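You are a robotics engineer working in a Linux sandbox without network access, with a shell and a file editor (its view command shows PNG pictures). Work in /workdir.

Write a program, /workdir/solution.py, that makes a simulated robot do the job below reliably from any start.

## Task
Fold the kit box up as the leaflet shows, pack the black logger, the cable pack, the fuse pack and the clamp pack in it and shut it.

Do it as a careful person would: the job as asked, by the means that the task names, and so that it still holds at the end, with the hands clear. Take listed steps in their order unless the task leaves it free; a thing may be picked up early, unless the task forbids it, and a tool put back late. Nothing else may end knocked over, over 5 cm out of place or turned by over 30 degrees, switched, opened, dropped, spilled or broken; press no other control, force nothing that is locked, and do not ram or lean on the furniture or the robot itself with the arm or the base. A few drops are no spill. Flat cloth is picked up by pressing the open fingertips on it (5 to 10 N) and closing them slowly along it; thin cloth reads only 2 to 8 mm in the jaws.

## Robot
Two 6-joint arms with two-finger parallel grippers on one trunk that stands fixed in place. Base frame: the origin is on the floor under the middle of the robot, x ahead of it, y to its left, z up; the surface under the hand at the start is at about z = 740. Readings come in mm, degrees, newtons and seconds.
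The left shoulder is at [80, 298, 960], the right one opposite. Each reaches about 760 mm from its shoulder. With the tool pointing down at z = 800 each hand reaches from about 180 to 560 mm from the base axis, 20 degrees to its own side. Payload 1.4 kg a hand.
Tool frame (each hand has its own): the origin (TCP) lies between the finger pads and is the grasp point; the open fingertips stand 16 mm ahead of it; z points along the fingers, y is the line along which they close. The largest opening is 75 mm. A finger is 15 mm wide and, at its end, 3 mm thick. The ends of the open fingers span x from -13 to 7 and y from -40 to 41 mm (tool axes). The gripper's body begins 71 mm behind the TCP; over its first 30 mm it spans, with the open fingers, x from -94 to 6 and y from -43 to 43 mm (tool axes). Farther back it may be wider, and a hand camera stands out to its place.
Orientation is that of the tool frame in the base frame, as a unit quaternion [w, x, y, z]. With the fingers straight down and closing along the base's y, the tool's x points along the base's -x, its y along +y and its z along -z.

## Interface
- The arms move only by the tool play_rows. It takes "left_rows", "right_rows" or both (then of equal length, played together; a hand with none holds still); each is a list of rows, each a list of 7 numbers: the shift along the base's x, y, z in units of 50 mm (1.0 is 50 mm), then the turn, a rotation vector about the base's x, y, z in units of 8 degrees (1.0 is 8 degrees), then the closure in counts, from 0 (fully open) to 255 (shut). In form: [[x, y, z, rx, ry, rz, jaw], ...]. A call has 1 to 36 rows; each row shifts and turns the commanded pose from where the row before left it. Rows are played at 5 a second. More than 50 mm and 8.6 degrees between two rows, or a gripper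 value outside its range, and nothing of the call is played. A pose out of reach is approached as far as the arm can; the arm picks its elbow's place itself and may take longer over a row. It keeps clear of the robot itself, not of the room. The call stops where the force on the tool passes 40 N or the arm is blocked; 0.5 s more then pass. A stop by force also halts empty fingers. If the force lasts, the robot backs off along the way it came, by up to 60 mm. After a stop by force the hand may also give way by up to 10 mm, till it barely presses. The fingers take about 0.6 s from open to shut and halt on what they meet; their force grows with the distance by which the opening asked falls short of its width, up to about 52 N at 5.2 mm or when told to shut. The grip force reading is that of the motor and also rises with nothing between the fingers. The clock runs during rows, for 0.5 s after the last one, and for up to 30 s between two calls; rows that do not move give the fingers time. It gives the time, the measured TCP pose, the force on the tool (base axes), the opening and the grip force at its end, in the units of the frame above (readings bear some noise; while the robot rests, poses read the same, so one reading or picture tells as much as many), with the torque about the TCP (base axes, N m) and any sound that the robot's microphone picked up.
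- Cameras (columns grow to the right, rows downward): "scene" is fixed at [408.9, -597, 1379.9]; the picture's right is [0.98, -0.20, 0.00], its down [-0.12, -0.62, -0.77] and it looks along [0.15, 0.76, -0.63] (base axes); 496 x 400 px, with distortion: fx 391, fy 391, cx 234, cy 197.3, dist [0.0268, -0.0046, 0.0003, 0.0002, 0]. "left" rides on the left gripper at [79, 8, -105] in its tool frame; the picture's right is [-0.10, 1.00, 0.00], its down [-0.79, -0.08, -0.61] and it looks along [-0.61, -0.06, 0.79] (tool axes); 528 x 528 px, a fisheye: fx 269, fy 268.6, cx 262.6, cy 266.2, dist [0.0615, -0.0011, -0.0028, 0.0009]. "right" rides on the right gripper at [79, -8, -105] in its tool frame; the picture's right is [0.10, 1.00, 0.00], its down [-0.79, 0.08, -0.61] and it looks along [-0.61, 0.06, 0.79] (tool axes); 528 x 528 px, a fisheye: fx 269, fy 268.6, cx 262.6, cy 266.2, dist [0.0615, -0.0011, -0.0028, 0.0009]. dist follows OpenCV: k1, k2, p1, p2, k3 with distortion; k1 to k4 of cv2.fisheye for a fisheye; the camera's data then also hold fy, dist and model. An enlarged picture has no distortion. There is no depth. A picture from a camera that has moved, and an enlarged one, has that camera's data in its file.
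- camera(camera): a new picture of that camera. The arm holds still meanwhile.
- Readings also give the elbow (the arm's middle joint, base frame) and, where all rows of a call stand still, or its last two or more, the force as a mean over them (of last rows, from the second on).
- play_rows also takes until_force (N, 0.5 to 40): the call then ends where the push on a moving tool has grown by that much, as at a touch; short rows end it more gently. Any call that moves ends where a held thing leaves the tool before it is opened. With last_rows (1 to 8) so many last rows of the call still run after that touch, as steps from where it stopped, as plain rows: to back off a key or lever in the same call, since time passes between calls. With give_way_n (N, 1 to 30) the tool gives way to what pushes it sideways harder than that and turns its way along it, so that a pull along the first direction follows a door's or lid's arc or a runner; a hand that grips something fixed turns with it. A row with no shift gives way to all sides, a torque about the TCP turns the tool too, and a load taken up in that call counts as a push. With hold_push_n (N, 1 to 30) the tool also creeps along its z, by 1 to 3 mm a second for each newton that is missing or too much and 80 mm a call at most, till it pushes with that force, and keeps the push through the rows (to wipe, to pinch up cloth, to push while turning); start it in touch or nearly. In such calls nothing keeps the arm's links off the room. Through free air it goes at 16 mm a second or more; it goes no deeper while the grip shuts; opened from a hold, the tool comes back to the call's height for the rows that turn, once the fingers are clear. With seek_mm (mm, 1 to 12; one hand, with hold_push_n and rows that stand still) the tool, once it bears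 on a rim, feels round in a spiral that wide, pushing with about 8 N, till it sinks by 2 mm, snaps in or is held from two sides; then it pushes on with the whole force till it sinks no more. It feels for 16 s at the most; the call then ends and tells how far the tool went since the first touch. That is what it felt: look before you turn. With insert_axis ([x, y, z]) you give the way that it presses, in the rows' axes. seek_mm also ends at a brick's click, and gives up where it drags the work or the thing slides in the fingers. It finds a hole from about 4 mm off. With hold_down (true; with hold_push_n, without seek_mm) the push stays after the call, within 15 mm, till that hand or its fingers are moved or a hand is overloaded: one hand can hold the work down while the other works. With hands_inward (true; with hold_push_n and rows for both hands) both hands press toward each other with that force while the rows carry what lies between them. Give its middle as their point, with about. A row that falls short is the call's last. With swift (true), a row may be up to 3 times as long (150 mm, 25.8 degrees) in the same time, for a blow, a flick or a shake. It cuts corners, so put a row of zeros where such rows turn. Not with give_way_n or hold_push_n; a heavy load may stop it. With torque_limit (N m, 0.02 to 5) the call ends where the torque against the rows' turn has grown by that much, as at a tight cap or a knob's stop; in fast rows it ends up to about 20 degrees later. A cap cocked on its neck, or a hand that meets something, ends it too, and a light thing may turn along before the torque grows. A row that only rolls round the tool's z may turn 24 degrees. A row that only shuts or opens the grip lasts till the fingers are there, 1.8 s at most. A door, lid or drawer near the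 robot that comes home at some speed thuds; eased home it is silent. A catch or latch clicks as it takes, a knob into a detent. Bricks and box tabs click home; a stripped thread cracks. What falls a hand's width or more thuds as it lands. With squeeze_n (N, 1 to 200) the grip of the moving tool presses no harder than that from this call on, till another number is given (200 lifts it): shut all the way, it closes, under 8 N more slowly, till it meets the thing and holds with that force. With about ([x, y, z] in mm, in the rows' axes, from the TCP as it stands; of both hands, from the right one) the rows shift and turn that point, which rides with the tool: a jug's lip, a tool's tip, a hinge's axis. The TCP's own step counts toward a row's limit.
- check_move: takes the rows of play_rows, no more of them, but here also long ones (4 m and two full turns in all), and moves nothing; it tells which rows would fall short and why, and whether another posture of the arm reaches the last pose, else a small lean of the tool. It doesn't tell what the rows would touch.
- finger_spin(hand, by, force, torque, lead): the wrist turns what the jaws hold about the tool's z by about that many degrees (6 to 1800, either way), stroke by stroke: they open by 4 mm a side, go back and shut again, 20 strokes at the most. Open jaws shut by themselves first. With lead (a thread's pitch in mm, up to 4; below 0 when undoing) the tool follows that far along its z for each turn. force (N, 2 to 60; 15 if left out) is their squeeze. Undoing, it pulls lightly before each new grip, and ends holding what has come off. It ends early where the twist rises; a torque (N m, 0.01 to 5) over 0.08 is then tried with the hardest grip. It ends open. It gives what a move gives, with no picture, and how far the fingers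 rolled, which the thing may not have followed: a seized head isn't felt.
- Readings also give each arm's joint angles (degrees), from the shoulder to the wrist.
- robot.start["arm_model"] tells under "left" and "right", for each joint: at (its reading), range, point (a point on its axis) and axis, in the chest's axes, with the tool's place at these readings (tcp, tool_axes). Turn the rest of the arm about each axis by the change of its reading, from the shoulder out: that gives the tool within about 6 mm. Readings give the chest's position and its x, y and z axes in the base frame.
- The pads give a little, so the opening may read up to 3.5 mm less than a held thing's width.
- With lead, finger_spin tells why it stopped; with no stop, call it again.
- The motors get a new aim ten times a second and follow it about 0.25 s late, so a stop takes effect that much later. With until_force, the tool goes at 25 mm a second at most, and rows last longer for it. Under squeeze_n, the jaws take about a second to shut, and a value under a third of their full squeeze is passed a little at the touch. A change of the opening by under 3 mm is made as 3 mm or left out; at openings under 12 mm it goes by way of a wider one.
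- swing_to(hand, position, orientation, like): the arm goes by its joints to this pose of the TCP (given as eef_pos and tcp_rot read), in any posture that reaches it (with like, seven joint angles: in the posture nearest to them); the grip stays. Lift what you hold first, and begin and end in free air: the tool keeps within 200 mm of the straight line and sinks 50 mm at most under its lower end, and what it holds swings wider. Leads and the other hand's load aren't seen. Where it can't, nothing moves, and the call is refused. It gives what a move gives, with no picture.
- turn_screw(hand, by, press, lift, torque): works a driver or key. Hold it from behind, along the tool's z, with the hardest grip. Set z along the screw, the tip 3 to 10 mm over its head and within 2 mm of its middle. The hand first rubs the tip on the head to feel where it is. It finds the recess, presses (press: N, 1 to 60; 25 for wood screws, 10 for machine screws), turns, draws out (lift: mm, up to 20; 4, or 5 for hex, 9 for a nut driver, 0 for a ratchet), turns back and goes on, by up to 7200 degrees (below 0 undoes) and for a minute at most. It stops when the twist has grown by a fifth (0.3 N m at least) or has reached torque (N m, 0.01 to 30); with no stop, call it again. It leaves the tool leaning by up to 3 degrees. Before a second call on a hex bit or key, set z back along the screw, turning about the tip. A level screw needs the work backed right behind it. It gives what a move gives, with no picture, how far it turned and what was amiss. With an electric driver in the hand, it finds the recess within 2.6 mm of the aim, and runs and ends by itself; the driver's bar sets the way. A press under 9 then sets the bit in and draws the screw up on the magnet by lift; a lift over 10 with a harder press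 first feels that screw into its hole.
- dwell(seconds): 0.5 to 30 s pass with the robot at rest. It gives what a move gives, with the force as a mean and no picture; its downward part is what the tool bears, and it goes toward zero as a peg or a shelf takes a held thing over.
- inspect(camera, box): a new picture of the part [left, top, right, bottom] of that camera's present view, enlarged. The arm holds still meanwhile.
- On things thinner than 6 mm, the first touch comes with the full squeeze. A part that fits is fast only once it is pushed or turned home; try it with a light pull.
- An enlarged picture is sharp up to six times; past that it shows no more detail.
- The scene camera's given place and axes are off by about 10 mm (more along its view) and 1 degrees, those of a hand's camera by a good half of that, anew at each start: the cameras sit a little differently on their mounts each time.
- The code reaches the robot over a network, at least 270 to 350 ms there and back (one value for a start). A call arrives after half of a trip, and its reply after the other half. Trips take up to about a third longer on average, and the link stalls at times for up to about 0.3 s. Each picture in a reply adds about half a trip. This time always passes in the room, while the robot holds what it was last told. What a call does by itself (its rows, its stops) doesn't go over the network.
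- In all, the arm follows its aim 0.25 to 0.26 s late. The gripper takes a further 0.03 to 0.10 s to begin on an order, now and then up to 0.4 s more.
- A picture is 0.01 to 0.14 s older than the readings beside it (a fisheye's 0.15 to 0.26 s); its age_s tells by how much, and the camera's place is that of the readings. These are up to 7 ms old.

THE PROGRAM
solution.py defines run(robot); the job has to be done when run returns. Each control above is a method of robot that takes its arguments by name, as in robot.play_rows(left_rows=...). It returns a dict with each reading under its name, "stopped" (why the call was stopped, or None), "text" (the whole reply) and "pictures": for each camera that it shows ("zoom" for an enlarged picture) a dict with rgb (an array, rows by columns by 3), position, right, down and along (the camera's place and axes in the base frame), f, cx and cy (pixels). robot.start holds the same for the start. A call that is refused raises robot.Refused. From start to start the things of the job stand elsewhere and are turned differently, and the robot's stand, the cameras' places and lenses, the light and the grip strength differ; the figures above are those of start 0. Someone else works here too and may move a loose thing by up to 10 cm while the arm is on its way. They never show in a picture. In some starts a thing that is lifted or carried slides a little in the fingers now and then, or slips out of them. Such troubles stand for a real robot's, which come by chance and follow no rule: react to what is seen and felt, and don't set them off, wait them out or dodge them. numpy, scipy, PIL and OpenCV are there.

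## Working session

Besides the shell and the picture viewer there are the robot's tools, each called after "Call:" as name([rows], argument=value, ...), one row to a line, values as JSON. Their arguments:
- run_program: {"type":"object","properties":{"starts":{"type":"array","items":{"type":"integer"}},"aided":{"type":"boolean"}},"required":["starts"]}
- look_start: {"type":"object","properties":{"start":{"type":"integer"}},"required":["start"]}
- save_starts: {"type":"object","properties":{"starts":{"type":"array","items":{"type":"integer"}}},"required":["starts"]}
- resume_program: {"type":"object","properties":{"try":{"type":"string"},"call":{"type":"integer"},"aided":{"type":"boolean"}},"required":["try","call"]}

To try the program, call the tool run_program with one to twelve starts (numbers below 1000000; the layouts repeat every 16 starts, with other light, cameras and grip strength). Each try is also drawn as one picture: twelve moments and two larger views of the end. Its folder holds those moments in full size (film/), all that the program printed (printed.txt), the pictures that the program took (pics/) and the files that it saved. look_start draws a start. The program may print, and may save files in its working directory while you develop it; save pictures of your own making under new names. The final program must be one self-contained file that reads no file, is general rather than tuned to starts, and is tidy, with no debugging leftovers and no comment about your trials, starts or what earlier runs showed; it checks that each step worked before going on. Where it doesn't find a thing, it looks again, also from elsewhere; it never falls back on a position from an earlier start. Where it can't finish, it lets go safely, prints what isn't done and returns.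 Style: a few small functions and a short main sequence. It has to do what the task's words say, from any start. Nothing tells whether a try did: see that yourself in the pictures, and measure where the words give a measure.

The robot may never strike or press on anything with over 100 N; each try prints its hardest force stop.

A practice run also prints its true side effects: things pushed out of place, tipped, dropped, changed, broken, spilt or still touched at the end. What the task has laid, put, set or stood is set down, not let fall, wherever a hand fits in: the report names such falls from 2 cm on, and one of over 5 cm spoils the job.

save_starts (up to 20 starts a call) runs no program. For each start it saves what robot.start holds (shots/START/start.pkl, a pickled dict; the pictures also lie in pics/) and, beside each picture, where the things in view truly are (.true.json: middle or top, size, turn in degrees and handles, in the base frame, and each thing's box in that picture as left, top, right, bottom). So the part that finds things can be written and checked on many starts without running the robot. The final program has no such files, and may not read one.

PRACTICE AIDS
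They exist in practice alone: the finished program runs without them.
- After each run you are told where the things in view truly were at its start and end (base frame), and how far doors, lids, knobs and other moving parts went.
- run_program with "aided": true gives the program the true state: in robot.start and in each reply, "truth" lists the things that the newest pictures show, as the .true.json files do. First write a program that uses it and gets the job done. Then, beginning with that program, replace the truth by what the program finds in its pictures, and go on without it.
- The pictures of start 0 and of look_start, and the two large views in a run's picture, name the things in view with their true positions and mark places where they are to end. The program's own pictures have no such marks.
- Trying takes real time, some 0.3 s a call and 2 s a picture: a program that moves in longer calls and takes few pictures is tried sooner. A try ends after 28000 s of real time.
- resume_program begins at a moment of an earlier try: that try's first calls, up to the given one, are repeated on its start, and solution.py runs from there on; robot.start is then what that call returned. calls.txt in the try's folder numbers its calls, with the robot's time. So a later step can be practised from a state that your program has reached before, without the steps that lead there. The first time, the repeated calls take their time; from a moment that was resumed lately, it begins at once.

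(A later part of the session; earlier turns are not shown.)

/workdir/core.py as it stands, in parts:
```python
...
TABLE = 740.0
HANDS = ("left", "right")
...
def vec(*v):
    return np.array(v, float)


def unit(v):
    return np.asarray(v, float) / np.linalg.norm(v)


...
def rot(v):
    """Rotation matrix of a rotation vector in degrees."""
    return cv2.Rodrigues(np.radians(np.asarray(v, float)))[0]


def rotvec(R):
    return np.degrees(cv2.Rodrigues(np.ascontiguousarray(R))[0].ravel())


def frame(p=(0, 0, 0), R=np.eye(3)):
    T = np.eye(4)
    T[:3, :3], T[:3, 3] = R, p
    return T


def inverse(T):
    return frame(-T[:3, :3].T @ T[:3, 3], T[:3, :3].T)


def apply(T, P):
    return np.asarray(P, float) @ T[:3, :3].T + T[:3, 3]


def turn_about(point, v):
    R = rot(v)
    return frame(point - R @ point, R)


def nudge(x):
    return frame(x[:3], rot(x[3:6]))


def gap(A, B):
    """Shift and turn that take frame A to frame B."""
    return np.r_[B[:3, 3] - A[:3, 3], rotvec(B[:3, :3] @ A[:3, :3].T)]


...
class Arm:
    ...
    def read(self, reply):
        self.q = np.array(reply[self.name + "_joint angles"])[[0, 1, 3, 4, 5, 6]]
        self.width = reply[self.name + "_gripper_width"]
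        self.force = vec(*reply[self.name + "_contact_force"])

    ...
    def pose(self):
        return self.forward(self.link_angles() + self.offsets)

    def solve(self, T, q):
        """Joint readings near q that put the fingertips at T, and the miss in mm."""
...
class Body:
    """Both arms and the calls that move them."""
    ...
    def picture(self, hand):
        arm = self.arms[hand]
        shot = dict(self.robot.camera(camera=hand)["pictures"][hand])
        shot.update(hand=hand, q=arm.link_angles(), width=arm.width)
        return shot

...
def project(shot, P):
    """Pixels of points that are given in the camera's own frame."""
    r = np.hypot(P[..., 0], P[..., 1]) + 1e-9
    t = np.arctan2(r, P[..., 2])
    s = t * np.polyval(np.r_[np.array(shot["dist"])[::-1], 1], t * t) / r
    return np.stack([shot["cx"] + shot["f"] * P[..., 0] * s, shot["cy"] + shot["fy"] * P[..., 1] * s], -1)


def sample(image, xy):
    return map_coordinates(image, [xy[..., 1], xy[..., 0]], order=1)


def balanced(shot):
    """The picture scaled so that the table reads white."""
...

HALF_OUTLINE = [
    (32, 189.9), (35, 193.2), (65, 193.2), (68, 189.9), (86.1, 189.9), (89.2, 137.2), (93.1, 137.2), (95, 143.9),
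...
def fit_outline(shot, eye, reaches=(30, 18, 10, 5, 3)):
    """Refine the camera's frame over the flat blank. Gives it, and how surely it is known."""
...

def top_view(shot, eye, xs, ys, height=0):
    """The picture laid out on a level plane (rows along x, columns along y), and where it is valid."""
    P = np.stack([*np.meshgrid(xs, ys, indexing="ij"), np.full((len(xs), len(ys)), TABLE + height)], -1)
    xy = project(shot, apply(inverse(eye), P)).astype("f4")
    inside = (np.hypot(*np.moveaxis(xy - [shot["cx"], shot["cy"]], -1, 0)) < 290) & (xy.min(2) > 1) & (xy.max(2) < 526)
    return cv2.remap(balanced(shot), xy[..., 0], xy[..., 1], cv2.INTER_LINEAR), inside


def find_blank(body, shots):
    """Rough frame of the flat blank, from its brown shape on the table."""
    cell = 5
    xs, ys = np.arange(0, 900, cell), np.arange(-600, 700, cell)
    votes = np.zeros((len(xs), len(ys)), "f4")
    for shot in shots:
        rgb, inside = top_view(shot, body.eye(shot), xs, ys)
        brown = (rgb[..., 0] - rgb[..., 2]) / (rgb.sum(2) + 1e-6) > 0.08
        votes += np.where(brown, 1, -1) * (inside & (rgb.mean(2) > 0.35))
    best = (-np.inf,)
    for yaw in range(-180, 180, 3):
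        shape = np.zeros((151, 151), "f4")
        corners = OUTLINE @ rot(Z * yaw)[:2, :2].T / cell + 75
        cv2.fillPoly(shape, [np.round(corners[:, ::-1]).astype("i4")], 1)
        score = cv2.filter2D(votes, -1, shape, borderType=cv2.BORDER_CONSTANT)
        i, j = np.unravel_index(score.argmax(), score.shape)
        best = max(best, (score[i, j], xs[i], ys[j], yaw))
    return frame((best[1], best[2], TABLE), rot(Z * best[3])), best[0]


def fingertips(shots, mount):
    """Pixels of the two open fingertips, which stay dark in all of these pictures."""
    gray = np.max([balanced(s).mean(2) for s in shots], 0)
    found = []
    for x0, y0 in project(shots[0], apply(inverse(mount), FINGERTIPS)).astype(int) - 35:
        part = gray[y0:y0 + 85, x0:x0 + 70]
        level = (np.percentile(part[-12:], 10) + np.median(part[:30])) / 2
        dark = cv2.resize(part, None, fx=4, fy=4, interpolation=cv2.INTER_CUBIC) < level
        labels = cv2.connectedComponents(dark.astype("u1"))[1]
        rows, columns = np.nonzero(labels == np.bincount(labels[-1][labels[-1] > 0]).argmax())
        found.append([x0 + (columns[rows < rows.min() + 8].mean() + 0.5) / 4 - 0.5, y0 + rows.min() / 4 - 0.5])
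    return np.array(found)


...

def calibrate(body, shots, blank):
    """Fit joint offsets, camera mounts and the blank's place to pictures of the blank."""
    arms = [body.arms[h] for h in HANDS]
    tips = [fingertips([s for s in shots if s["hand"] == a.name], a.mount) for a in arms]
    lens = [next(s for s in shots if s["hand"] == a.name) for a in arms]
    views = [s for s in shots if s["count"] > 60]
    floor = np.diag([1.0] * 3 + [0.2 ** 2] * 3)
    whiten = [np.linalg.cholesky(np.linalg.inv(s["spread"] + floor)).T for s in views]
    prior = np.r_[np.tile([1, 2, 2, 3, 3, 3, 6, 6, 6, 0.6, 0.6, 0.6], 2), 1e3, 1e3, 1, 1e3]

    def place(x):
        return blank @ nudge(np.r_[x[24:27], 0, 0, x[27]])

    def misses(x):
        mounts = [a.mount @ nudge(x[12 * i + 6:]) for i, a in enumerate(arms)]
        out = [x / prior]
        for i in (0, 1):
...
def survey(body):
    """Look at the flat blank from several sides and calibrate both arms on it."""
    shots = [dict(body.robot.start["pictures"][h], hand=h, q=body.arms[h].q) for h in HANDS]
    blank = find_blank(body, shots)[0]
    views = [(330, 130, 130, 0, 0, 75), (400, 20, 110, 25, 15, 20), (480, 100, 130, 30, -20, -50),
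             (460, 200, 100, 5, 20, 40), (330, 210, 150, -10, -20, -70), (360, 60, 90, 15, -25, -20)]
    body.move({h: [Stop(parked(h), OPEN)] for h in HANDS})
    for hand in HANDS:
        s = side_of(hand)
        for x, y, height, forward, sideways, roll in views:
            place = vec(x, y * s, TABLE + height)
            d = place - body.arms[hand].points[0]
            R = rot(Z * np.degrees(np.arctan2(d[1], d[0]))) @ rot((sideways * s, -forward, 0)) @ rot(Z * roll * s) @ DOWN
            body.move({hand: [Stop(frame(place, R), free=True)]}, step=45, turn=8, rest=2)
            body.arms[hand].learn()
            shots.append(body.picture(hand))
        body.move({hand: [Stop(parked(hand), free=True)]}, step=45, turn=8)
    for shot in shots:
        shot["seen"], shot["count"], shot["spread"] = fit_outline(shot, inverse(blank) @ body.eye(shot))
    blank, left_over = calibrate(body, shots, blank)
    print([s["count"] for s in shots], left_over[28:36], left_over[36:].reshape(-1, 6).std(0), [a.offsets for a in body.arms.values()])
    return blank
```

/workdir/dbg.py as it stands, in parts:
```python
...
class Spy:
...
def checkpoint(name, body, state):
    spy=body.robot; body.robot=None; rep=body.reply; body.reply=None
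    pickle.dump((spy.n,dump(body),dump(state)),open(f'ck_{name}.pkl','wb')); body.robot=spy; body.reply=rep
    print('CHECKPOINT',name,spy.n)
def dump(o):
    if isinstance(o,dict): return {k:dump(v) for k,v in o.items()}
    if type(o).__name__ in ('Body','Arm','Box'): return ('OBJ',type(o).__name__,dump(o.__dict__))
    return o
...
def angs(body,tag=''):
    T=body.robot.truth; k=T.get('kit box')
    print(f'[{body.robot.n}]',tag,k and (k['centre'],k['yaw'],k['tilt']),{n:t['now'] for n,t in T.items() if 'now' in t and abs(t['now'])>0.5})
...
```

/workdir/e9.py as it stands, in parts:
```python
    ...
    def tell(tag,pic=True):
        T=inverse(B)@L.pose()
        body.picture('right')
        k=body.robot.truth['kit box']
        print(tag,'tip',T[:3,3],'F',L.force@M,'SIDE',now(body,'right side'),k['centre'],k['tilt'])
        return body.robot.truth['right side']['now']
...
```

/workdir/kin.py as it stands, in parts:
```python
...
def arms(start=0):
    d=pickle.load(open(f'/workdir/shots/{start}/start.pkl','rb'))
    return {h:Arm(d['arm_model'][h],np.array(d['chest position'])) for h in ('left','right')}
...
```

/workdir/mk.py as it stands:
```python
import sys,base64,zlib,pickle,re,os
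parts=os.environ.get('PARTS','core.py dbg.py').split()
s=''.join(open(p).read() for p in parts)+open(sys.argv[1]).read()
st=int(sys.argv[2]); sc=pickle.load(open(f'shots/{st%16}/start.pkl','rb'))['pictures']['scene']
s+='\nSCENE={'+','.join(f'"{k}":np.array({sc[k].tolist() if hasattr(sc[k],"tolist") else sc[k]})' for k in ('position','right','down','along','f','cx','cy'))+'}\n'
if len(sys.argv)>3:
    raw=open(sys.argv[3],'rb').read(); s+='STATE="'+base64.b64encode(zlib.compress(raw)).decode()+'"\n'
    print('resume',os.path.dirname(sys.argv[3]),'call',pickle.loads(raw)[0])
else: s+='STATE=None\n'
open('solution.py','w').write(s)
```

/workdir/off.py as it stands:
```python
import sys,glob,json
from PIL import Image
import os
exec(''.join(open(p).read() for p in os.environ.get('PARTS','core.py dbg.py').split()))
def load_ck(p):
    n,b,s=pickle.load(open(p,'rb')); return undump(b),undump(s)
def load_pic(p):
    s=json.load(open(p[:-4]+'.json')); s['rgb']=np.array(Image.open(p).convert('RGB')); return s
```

View /workdir/v/a.png

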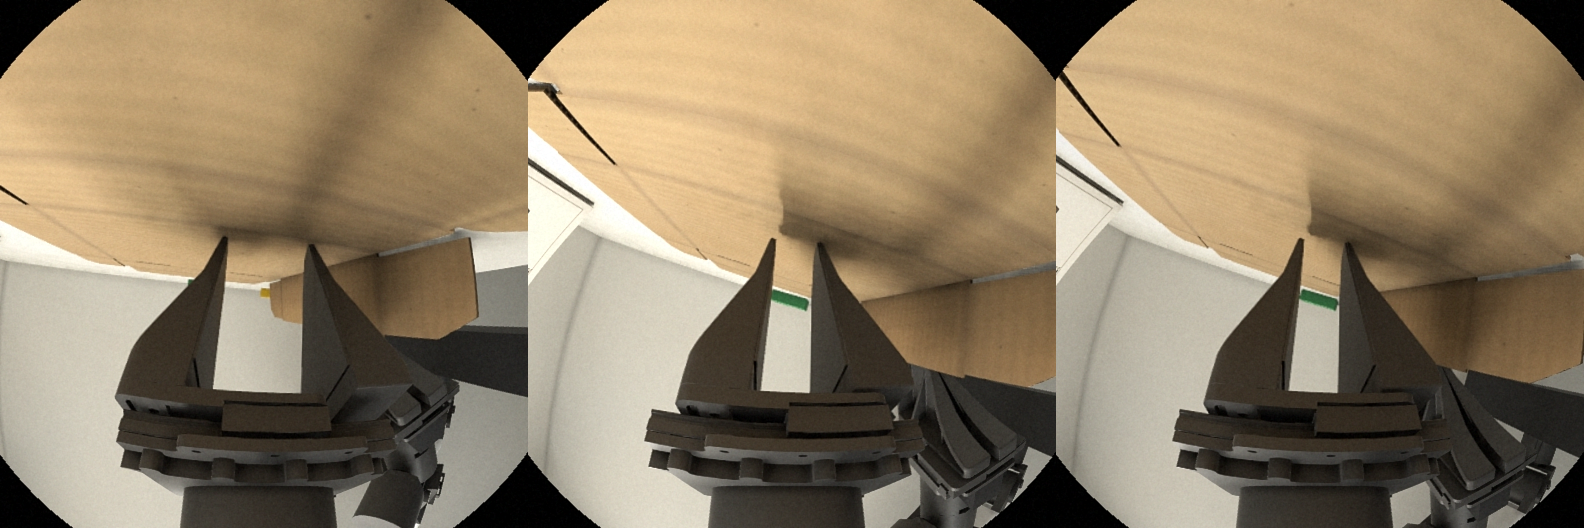

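View /workdir/v/leaf.png

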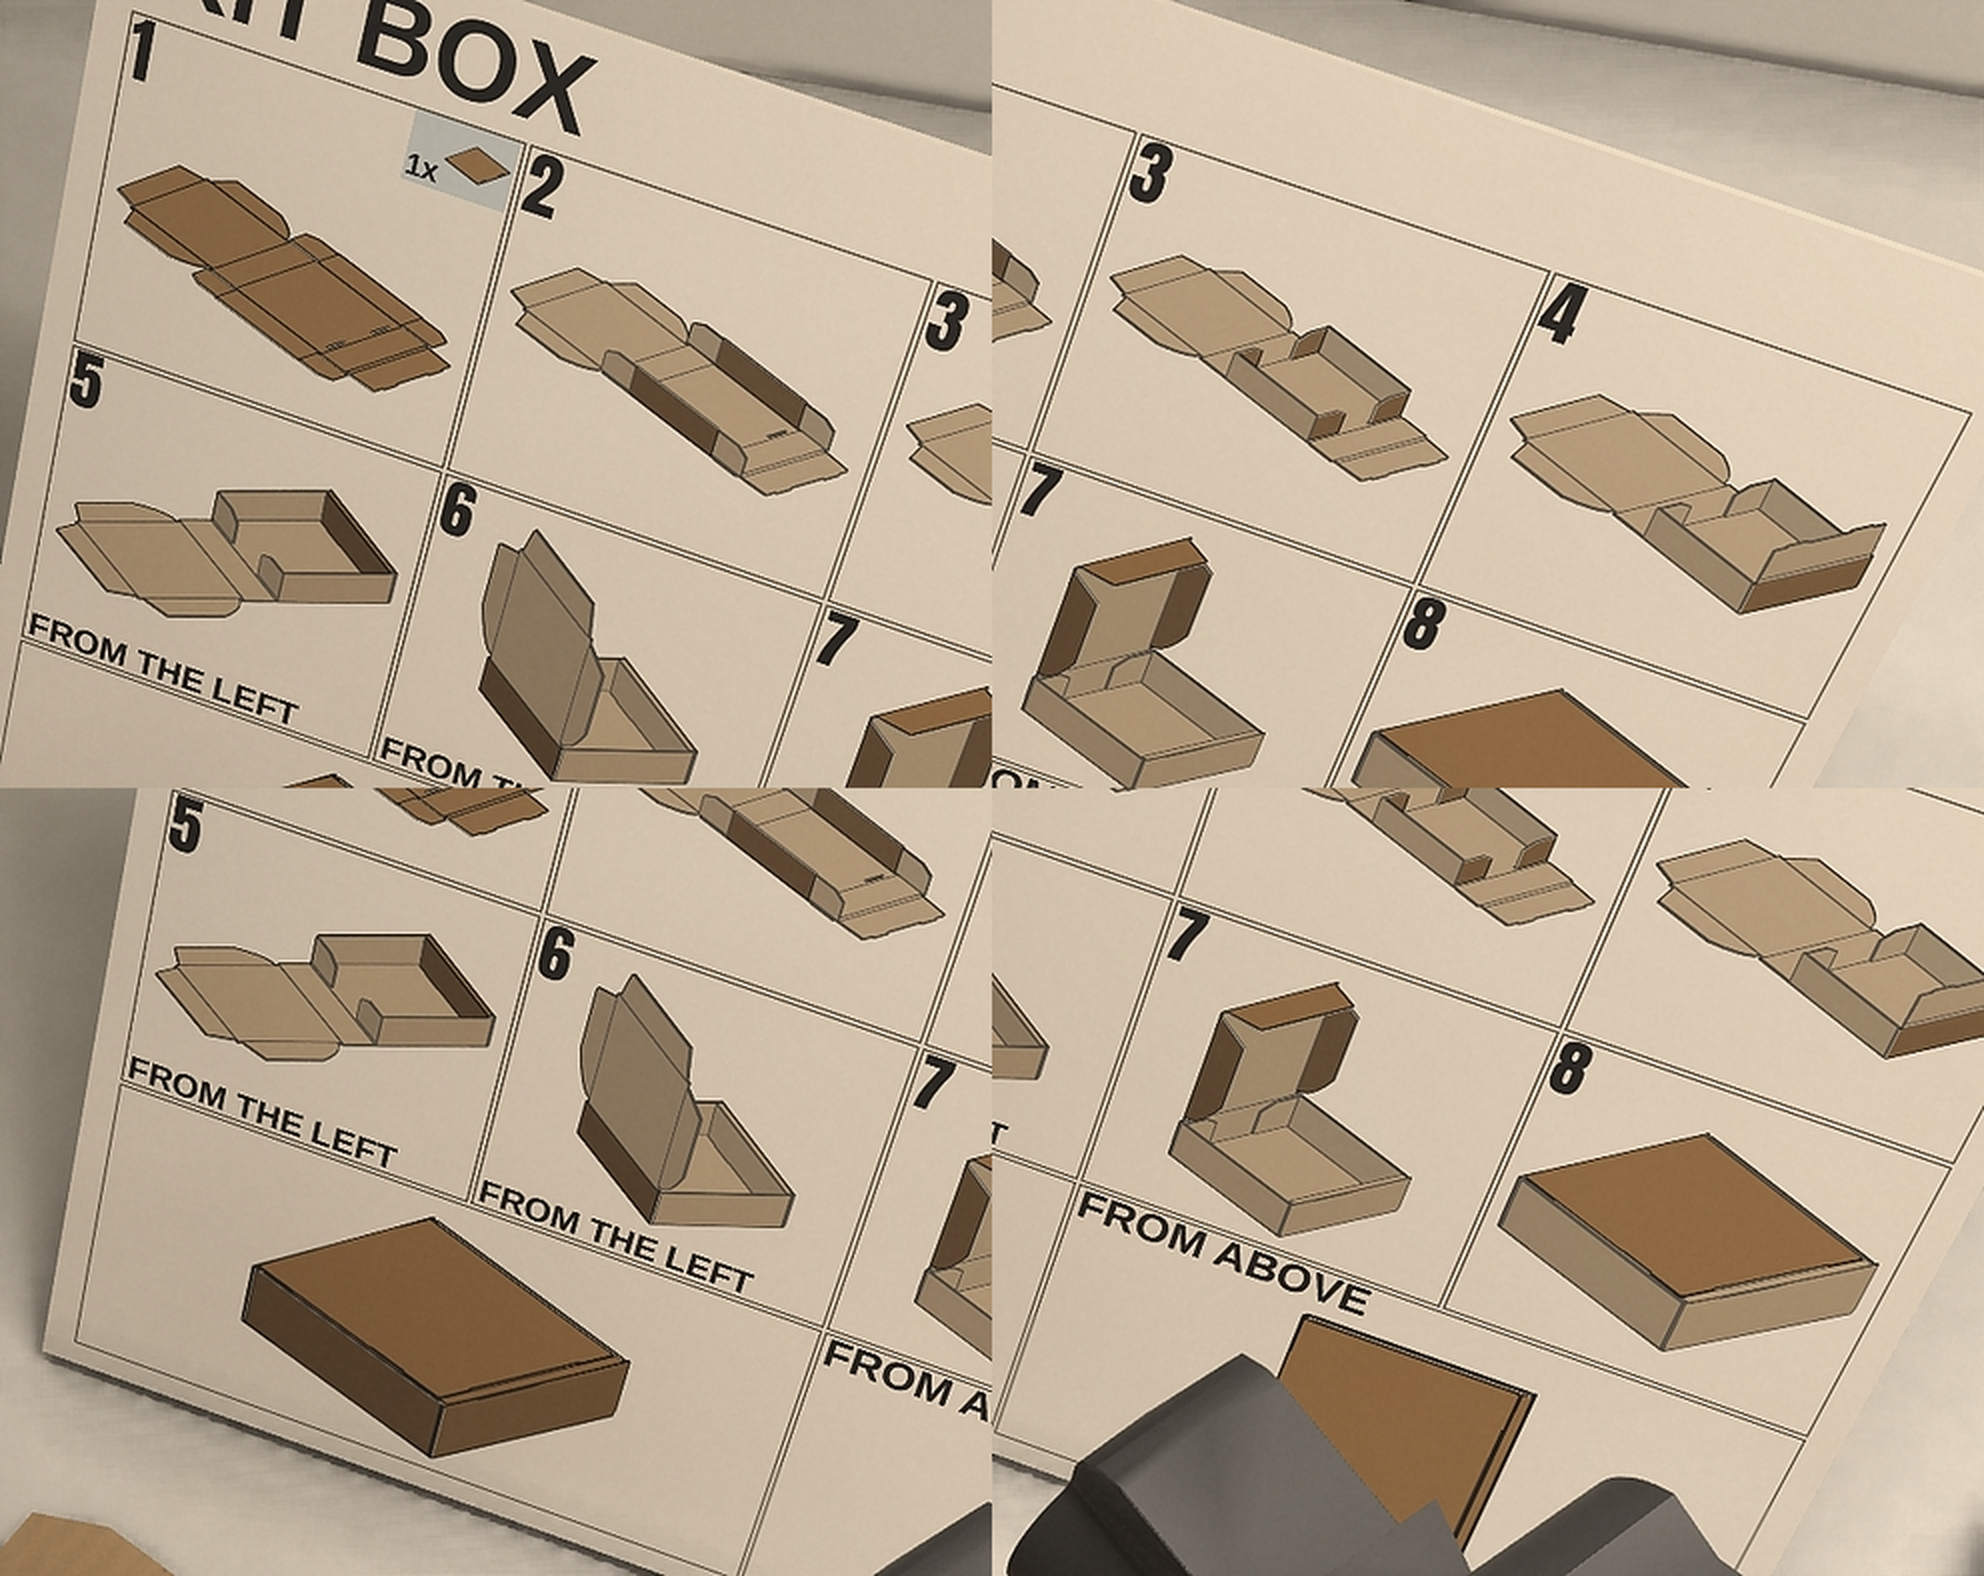

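```bash
cd /workdir && python3 - <<'E'
s=open('core.py').read()
i=s.index('HALF_OUTLINE = ['); j=s.index('def top_view('); k=s.index('def find_blank('); l=s.index('def fingertips(')
open('core_old.py','w').write(s)
open('core.py','w').write(s[:i]+s[j:k])
E
cat > box.py <<'E'
# ---------------------------------------------------------------- the box

CARD = 3.0
NEAR, FAR = -1, 1


def both_halves(half):
    return half + [(-x, y) for x, y in half[::-1]]


def panel_table():
    """For each panel: its parent, the way out from its crease, the crease's distance, its outline."""
    panels = {
        "base": (None, Y, 0, both_halves([(91.4, 86.5), (91.4, -86.5)])),
        "front": ("base", Y, 86.5, both_halves([(93.1, 135.6), (93.1, 86.5)])),
        "top": ("front", Y, 135.6, both_halves([(89.2, 142.5), (93.1, 135.6)])),
        "inner": ("top", Y, 142.5, both_halves([(32, 189.9), (35, 193.2), (65, 193.2), (68, 189.9), (86.1, 189.9),
                                                (89, 142.5)])),
        "back": ("base", -Y, 86.5, both_halves([(92, -86.5), (92, -135.5)])),
        "lid": ("back", -Y, 135.5, both_halves([(88, -135.5), (88, -298.6)])),
        "flap": ("lid", -Y, 298.6, both_halves([(83.2, -298.6), (70.7, -341.2)]))}
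    for s in (NEAR, FAR):
        for name, parent, out, crease, outline in (
                ("side", "base", X * s, 91.4, [(91.4, 84.3), (140.8, 84.3), (140.8, -84.3), (91.4, -84.3)]),
                ("front ear", ("side", s), Y, 83.2, [(95, 143.9), (128.8, 143.9), (139, 123.7), (139, 83.2), (95, 83.2)]),
                ("back ear", ("side", s), -Y, 83.2,
                 [(95.3, -83.2), (139.1, -83.2), (139.1, -120.6), (129.3, -140), (95.3, -140)]),
                ("wing", "lid", X * s, 87, [(87, -142.3), (96, -144), (104, -149.7), (114.4, -162), (128.6, -186.9),
                                            (128.6, -277.5), (87, -293.8)])):
            panels[name, s] = (parent, out, crease, [(x * s, y) for x, y in outline][::s])
    return panels


PANELS = panel_table()


def rim(outline):
    """Points round an outline on both faces of the card, and a millimetre along the rim from each."""
    corners, points = np.array(outline, float), []
    for a, b in zip(corners, np.roll(corners, -1, 0)):
        n = int(np.linalg.norm(b - a) / 7) + 1
        points += [(p, p + unit(b - a)) for p in a + np.outer((np.arange(n) + 0.5) / n, b - a)]
    points = np.array(points)
    return np.stack([np.dstack([points, np.full(points.shape[:2], z)]) for z in (0, CARD)], 1)


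RIMS = {name: rim(panel[3]) for name, panel in PANELS.items()}
CUTS = np.cumsum([len(r) for r in RIMS.values()])[:-1]


class Box:
    """Where the box stands and how far each crease is bent.

    Its own x runs away from the robot and its y toward the front wall. Points are named by
    where they lie on the flat blank."""

    def __init__(self, pose, angles=None):
        self.pose = pose
        self.angles = dict(angles or dict.fromkeys(PANELS, 0.0))

    def bent(self, angles):
        return Box(self.pose, {**self.angles, **angles})

    def frames(self):
        frames = {None: self.pose}
        for name, (parent, out, crease, _) in PANELS.items():
            axis = vec(out[1], -out[0], 0)
            frames[name] = frames[parent] @ turn_about(out * crease + Z * CARD / 2, axis * self.angles[name])
        return frames

    def at(self, x, y, z, panel="base"):
        return apply(self.frames()[panel], (x, y, z))

    def way(self, x, y, z, panel="base"):
        return self.frames()[panel][:3, :3] @ vec(x, y, z)

    def rims(self):
        frames = self.frames()
        return np.concatenate([apply(frames[name], RIMS[name]) for name in PANELS])

    def changed(self, x, creases):
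        return Box(self.pose @ nudge(x), {**self.angles, **{c: self.angles[c] + d for c, d in zip(creases, x[6:])}})


def silhouette(pixels, shape, scale=1.0):
    mask = np.zeros(shape, "u1")
    for part in np.split(np.round(pixels[:, :, 0] * scale * 8).astype("i4"), CUTS):
        for face in (0, 1):
            cv2.fillPoly(mask, [np.ascontiguousarray(part[:, face])], 1, shift=3)
    return mask


def in_lens(shot, xy):
    return (np.hypot(xy[..., 0] - shot["cx"], xy[..., 1] - shot["cy"]) < 288) & (xy.min(-1) > 1) & (xy.max(-1) < 526)


def card_votes(rgb):
    """1 for bare card, -1 for what is plainly something else, 0 where it is too dark to tell."""
    red, green, blue = np.moveaxis(rgb, -1, 0)
    brown = ((red - blue) > 0.11 * rgb.sum(-1)) & (red > green) & (blue > 0.3 * red)
    return np.where(brown, 1.0, -1.0).astype("f4") * (rgb.max(-1) > 0.33)


def overlap(shot, eye, box):
    """How well the model covers the card in a picture."""
    if "votes" not in shot:
        shot["votes"] = cv2.resize(card_votes(balanced(shot)), None, fx=0.5, fy=0.5, interpolation=cv2.INTER_AREA)
    pixels = project(shot, apply(inverse(eye), box.rims())) - 0.5
    return float((silhouette(pixels, shot["votes"].shape, 0.5) * shot["votes"]).sum())


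def edge_misses(shot, pixels, reach):
    """For the model's silhouette: which rim points make it, their normals, and how far off the real edge lies."""
    rgb = balanced(shot)
    brown, light = cv2.GaussianBlur(rgb[..., 0] - rgb[..., 2], (0, 0), 0.7), rgb.mean(2)
    mask, along = silhouette(pixels, light.shape).astype("f4"), pixels[:, 0, 1] - pixels[:, 0, 0]
    out = along[:, ::-1] * [1, -1] / (np.linalg.norm(along, axis=1)[:, None] + 1e-9)
    middle = pixels[:, :, 0].mean(1)
    out *= np.sign(sample(mask, middle - 7 * out) - sample(mask, middle + 7 * out) + 1e-3)[:, None]
    i, face = np.arange(len(out)), (((pixels[:, 1, 0] - pixels[:, 0, 0]) * out).sum(1) > 0).astype(int)
    xy = pixels[i, face, 0]
    edge = in_lens(shot, xy) & (sample(mask, xy + 2 * out) + sample(mask, xy + 6 * out) < 0.5)
    edge &= (sample(mask, xy - 4 * out) > 0.5) & (np.linalg.norm(along, axis=1) > 0.15)
    s = np.arange(-reach - 4, reach + 4.1, 0.5)
    line = xy[:, None] + s[:, None] * out[:, None]
    profile = sample(brown, line)
    drop = (profile[:, 6:-10] - profile[:, 10:-6]) * (sample(light, line)[:, 16:] > 0.4)
    k = drop[:, 1:-1].argmax(1) + 1
    a, b, c = drop[i, k - 1], drop[i, k], drop[i, k + 1]
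    miss = s[8:-8][k] + 0.25 * np.clip((a - c) / (a - 2 * b + c - 1e-9), -1, 1)
    use = edge & (b > 0.06)
    return (i[use], face[use], 0), out[use], miss[use], int(edge.sum())


def fit_edges(views, box, creases, doubt, reaches):
    """Fit the box's place and these creases to its edges. `doubt` is how far each may be off.

    Gives the box, the number of rim points that met an edge and of those in view, and the covariance."""
    total, prior = np.zeros(len(doubt)), np.diag(1 / np.asarray(doubt, float) ** 2)
    for reach in np.repeat(reaches, 2):
        rims = [box.changed(x, creases).rims() for x in np.vstack([0 * total, 0.02 * np.eye(len(total))])]
        J, misses, in_view = [], [], 0
        for shot, eye in views:
            pixels = project(shot, apply(inverse(eye), np.array(rims)))
            index, out, miss, count = edge_misses(shot, pixels[0], reach)
            J.append(np.stack([((p[index] - pixels[0][index]) * out).sum(1) / 0.02 for p in pixels[1:]], 1))
            misses.append(miss)
            in_view += count
        J, misses, x = np.vstack(J), np.concatenate(misses), 0 * total
        for _ in range(6):
            w = 1 / (1 + ((misses - J @ x) * 4 / reach) ** 2) ** 2
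            x = np.linalg.solve(J.T @ (J * w[:, None]) + prior, J.T @ (w * misses) - prior @ total)
        box, total = box.changed(x, creases), total + x
    good = abs(misses - J @ x) < 1.2
    return box, int(good.sum()), in_view, np.linalg.inv(J[good].T @ J[good] / 0.4 ** 2 + prior)


def search(views, box, ranges, shift):
    """Bring the model near to what the pictures show by trying out places and angles."""
    def score(b):
        return sum(overlap(shot, eye, b) for shot, eye in views)

    expected = box.angles
    for size in (shift, shift / 2, 6, 3):
        for name, (low, high) in ranges.items():
            box = max((box.bent({name: a}) for a in np.linspace(low, high, int((high - low) / 4) + 2)),
                      key=lambda b: score(b) - 0.5 * abs(b.angles[name] - expected[name]))
        for axis in np.eye(6)[[0, 1, 5, 0, 1]] * [1, 1, 1, 1, 1, 0.35]:
            box = max((box.changed(axis * d, ()) for d in np.linspace(-size, size, 9)), key=score)
    return box


def levelled(T):
    return frame((T[0, 3], T[1, 3], TABLE), rot(Z * yaw_of(T)))


def yaw_of(T):
    return np.degrees(np.arctan2(T[1, 0], T[0, 0]))


def track(body, box, shots, ranges=None):
    """Update the box from pictures. `ranges` bounds the creases that may have moved much."""
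    views, ranges = [(shot, body.eye(shot)) for shot in shots], ranges or {}
    creases = [c for c in PANELS if c in ranges or abs(box.angles[c]) > 2]
    doubt = [50, 50, 0.3, 0.1, 0.1, 20] + [10 if c in ranges else 3 for c in creases]
    for shift in (16, 120):
        found, good, in_view, _ = fit_edges(views, search(views, box, ranges, shift), creases, doubt, (10, 6, 4))
        if good > max(25, 0.45 * in_view):
            box.pose, box.angles, box.fit = levelled(found.pose), found.angles, (good, in_view)
            return True
    box.fit = (good, in_view)
    return False


def find_blank(body, shots):
    """Rough place of the flat blank, from its brown shape on the table."""
    cell = 5
    xs, ys = np.arange(0, 900, cell), np.arange(-600, 700, cell)
    votes = np.zeros((len(xs), len(ys)), "f4")
    for shot in shots:
        rgb, inside = top_view(shot, body.eye(shot), xs, ys)
        votes += card_votes(rgb) * inside
    best = (-np.inf,)
    for yaw in range(-180, 180, 3):
        shape = silhouette(Box(frame(R=rot(Z * yaw))).rims()[..., 1::-1] / cell + 75, (151, 151))
        score = cv2.filter2D(votes, -1, shape.astype("f4"), borderType=cv2.BORDER_CONSTANT)
        i, j = np.unravel_index(score.argmax(), score.shape)
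        best = max(best, (score[i, j], xs[i], ys[j], yaw))
    return Box(frame((best[1], best[2], TABLE), rot(Z * best[3])))


E
python3 - <<'E'
s=open('/workdir/core_old.py').read()
t=s[s.index('def fingertips('):]
t=t.replace('''    floor = np.diag([1.0] * 3 + [0.2 ** 2] * 3)
    whiten = [np.linalg.cholesky(np.linalg.inv(s["spread"] + floor)).T for s in views]
''','''    whiten = [whitening(s["seen"], s["spread"]) for s in views]
''')
t=t.replace('''def calibrate(''','''def whitening(seen, spread):
    """Weights for the miss of a camera's frame, from the spread of the blank's fit and the arm's own scatter."""
    J = np.stack([gap(np.eye(4), inverse(seen) @ nudge(0.01 * e) @ seen) for e in np.eye(6)], 1) / 0.01
    return np.linalg.cholesky(np.linalg.inv(J @ spread @ J.T + np.diag([1.0] * 3 + [0.2 ** 2] * 3))).T


def calibrate(''')
t=t.replace('blank = find_blank(body, shots)[0]','box = find_blank(body, shots)')
t=t.replace('''        shot["seen"], shot["count"], shot["spread"] = fit_outline(shot, inverse(blank) @ body.eye(shot))
    blank, left_over = calibrate(body, shots, blank)
''','''        eye = body.eye(shot)
        found, shot["count"], _, shot["spread"] = fit_edges([(shot, eye)], box, (), [30] * 3 + [6] * 3, (30, 18, 10, 5, 3))
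        shot["seen"] = inverse(found.pose) @ eye
    box.pose, left_over = calibrate(body, shots, box.pose)
    pickle.dump(shots, open("shots.pkl", "wb"))
''').replace('    return blank\n','    return box\n')
open('/workdir/cal.py','w').write('# ---------------------------------------------------------------- calibration\n\n'+t)
E
sed -i "s/'core.py dbg.py'/'core.py box.py cal.py act.py dbg.py'/" mk.py off.py
cat > act.py <<'E'


# ---------------------------------------------------------------- handling

E
cat > e10.py <<'E'
def run(robot):
    body=Body(Spy(robot)); box=survey(body)
    print(box.pose[:3,3],yaw_of(box.pose)); angs(body)
    checkpoint('cal',body,box)
E
python3 mk.py e10.py 13 && python3 - <<'E'
exec(open('/workdir/off.py').read())
import time
class R: pass
for st in (13,8,3,0):
    r=R(); r.start=pickle.load(open(f'shots/{st}/start.pkl','rb')); body=Body(r)
    shots=[dict(r.start['pictures'][h],hand=h,q=body.arms[h].q) for h in HANDS]
    t=time.time(); box=find_blank(body,shots); print(st,box.pose[:3,3],yaw_of(box.pose),time.time()-t)
    for s in shots:
        t=time.time(); f,g,n,sp=fit_edges([(s,body.eye(s))],box,(),[30]*3+[6]*3,(30,18,10,5,3)); print(f.pose[:3,3],rotvec(f.pose[:3,:3]),g,n,time.time()-t)
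E
```

```text
13 [450. 105. 740.] 6.000000000000001 0.769634485244751
[443.5 106.7 740.9] [-2.8  0.6  6.2] 198 247 0.4501163959503174
[452.3 110.3 745.7] [-0.1  0.4  3.8] 199 250 0.4078247547149658
8 [450. 140. 740.] -6.000000000000001 0.6540448665618896
[444.8 142.3 740.5] [ 0.5  1.5 -6.6] 207 250 0.35821986198425293
[473.9 133.3 723.4] [-1.1  0.9 -6.4] 221 253 0.379453182220459
3 [405.  45. 740.] -51.0 0.6795721054077148
[402.8  48.4 730.8] [ -0.6   2.4 -50.4] 195 211 0.38640546798706055
[422.1  50.6 733.2] [ -1.4  -0.9 -46.9] 181 249 0.39561939239501953
0 [545. 185. 740.] 6.000000000000001 0.6726820468902588
[539.3 165.5 750.9] [-1.1 -2.   7.9] 199 246 0.4050884246826172
[529.7 182.6 757.3] [ 1.7 -0.9  6.9] 213 248 0.40406346321105957
```

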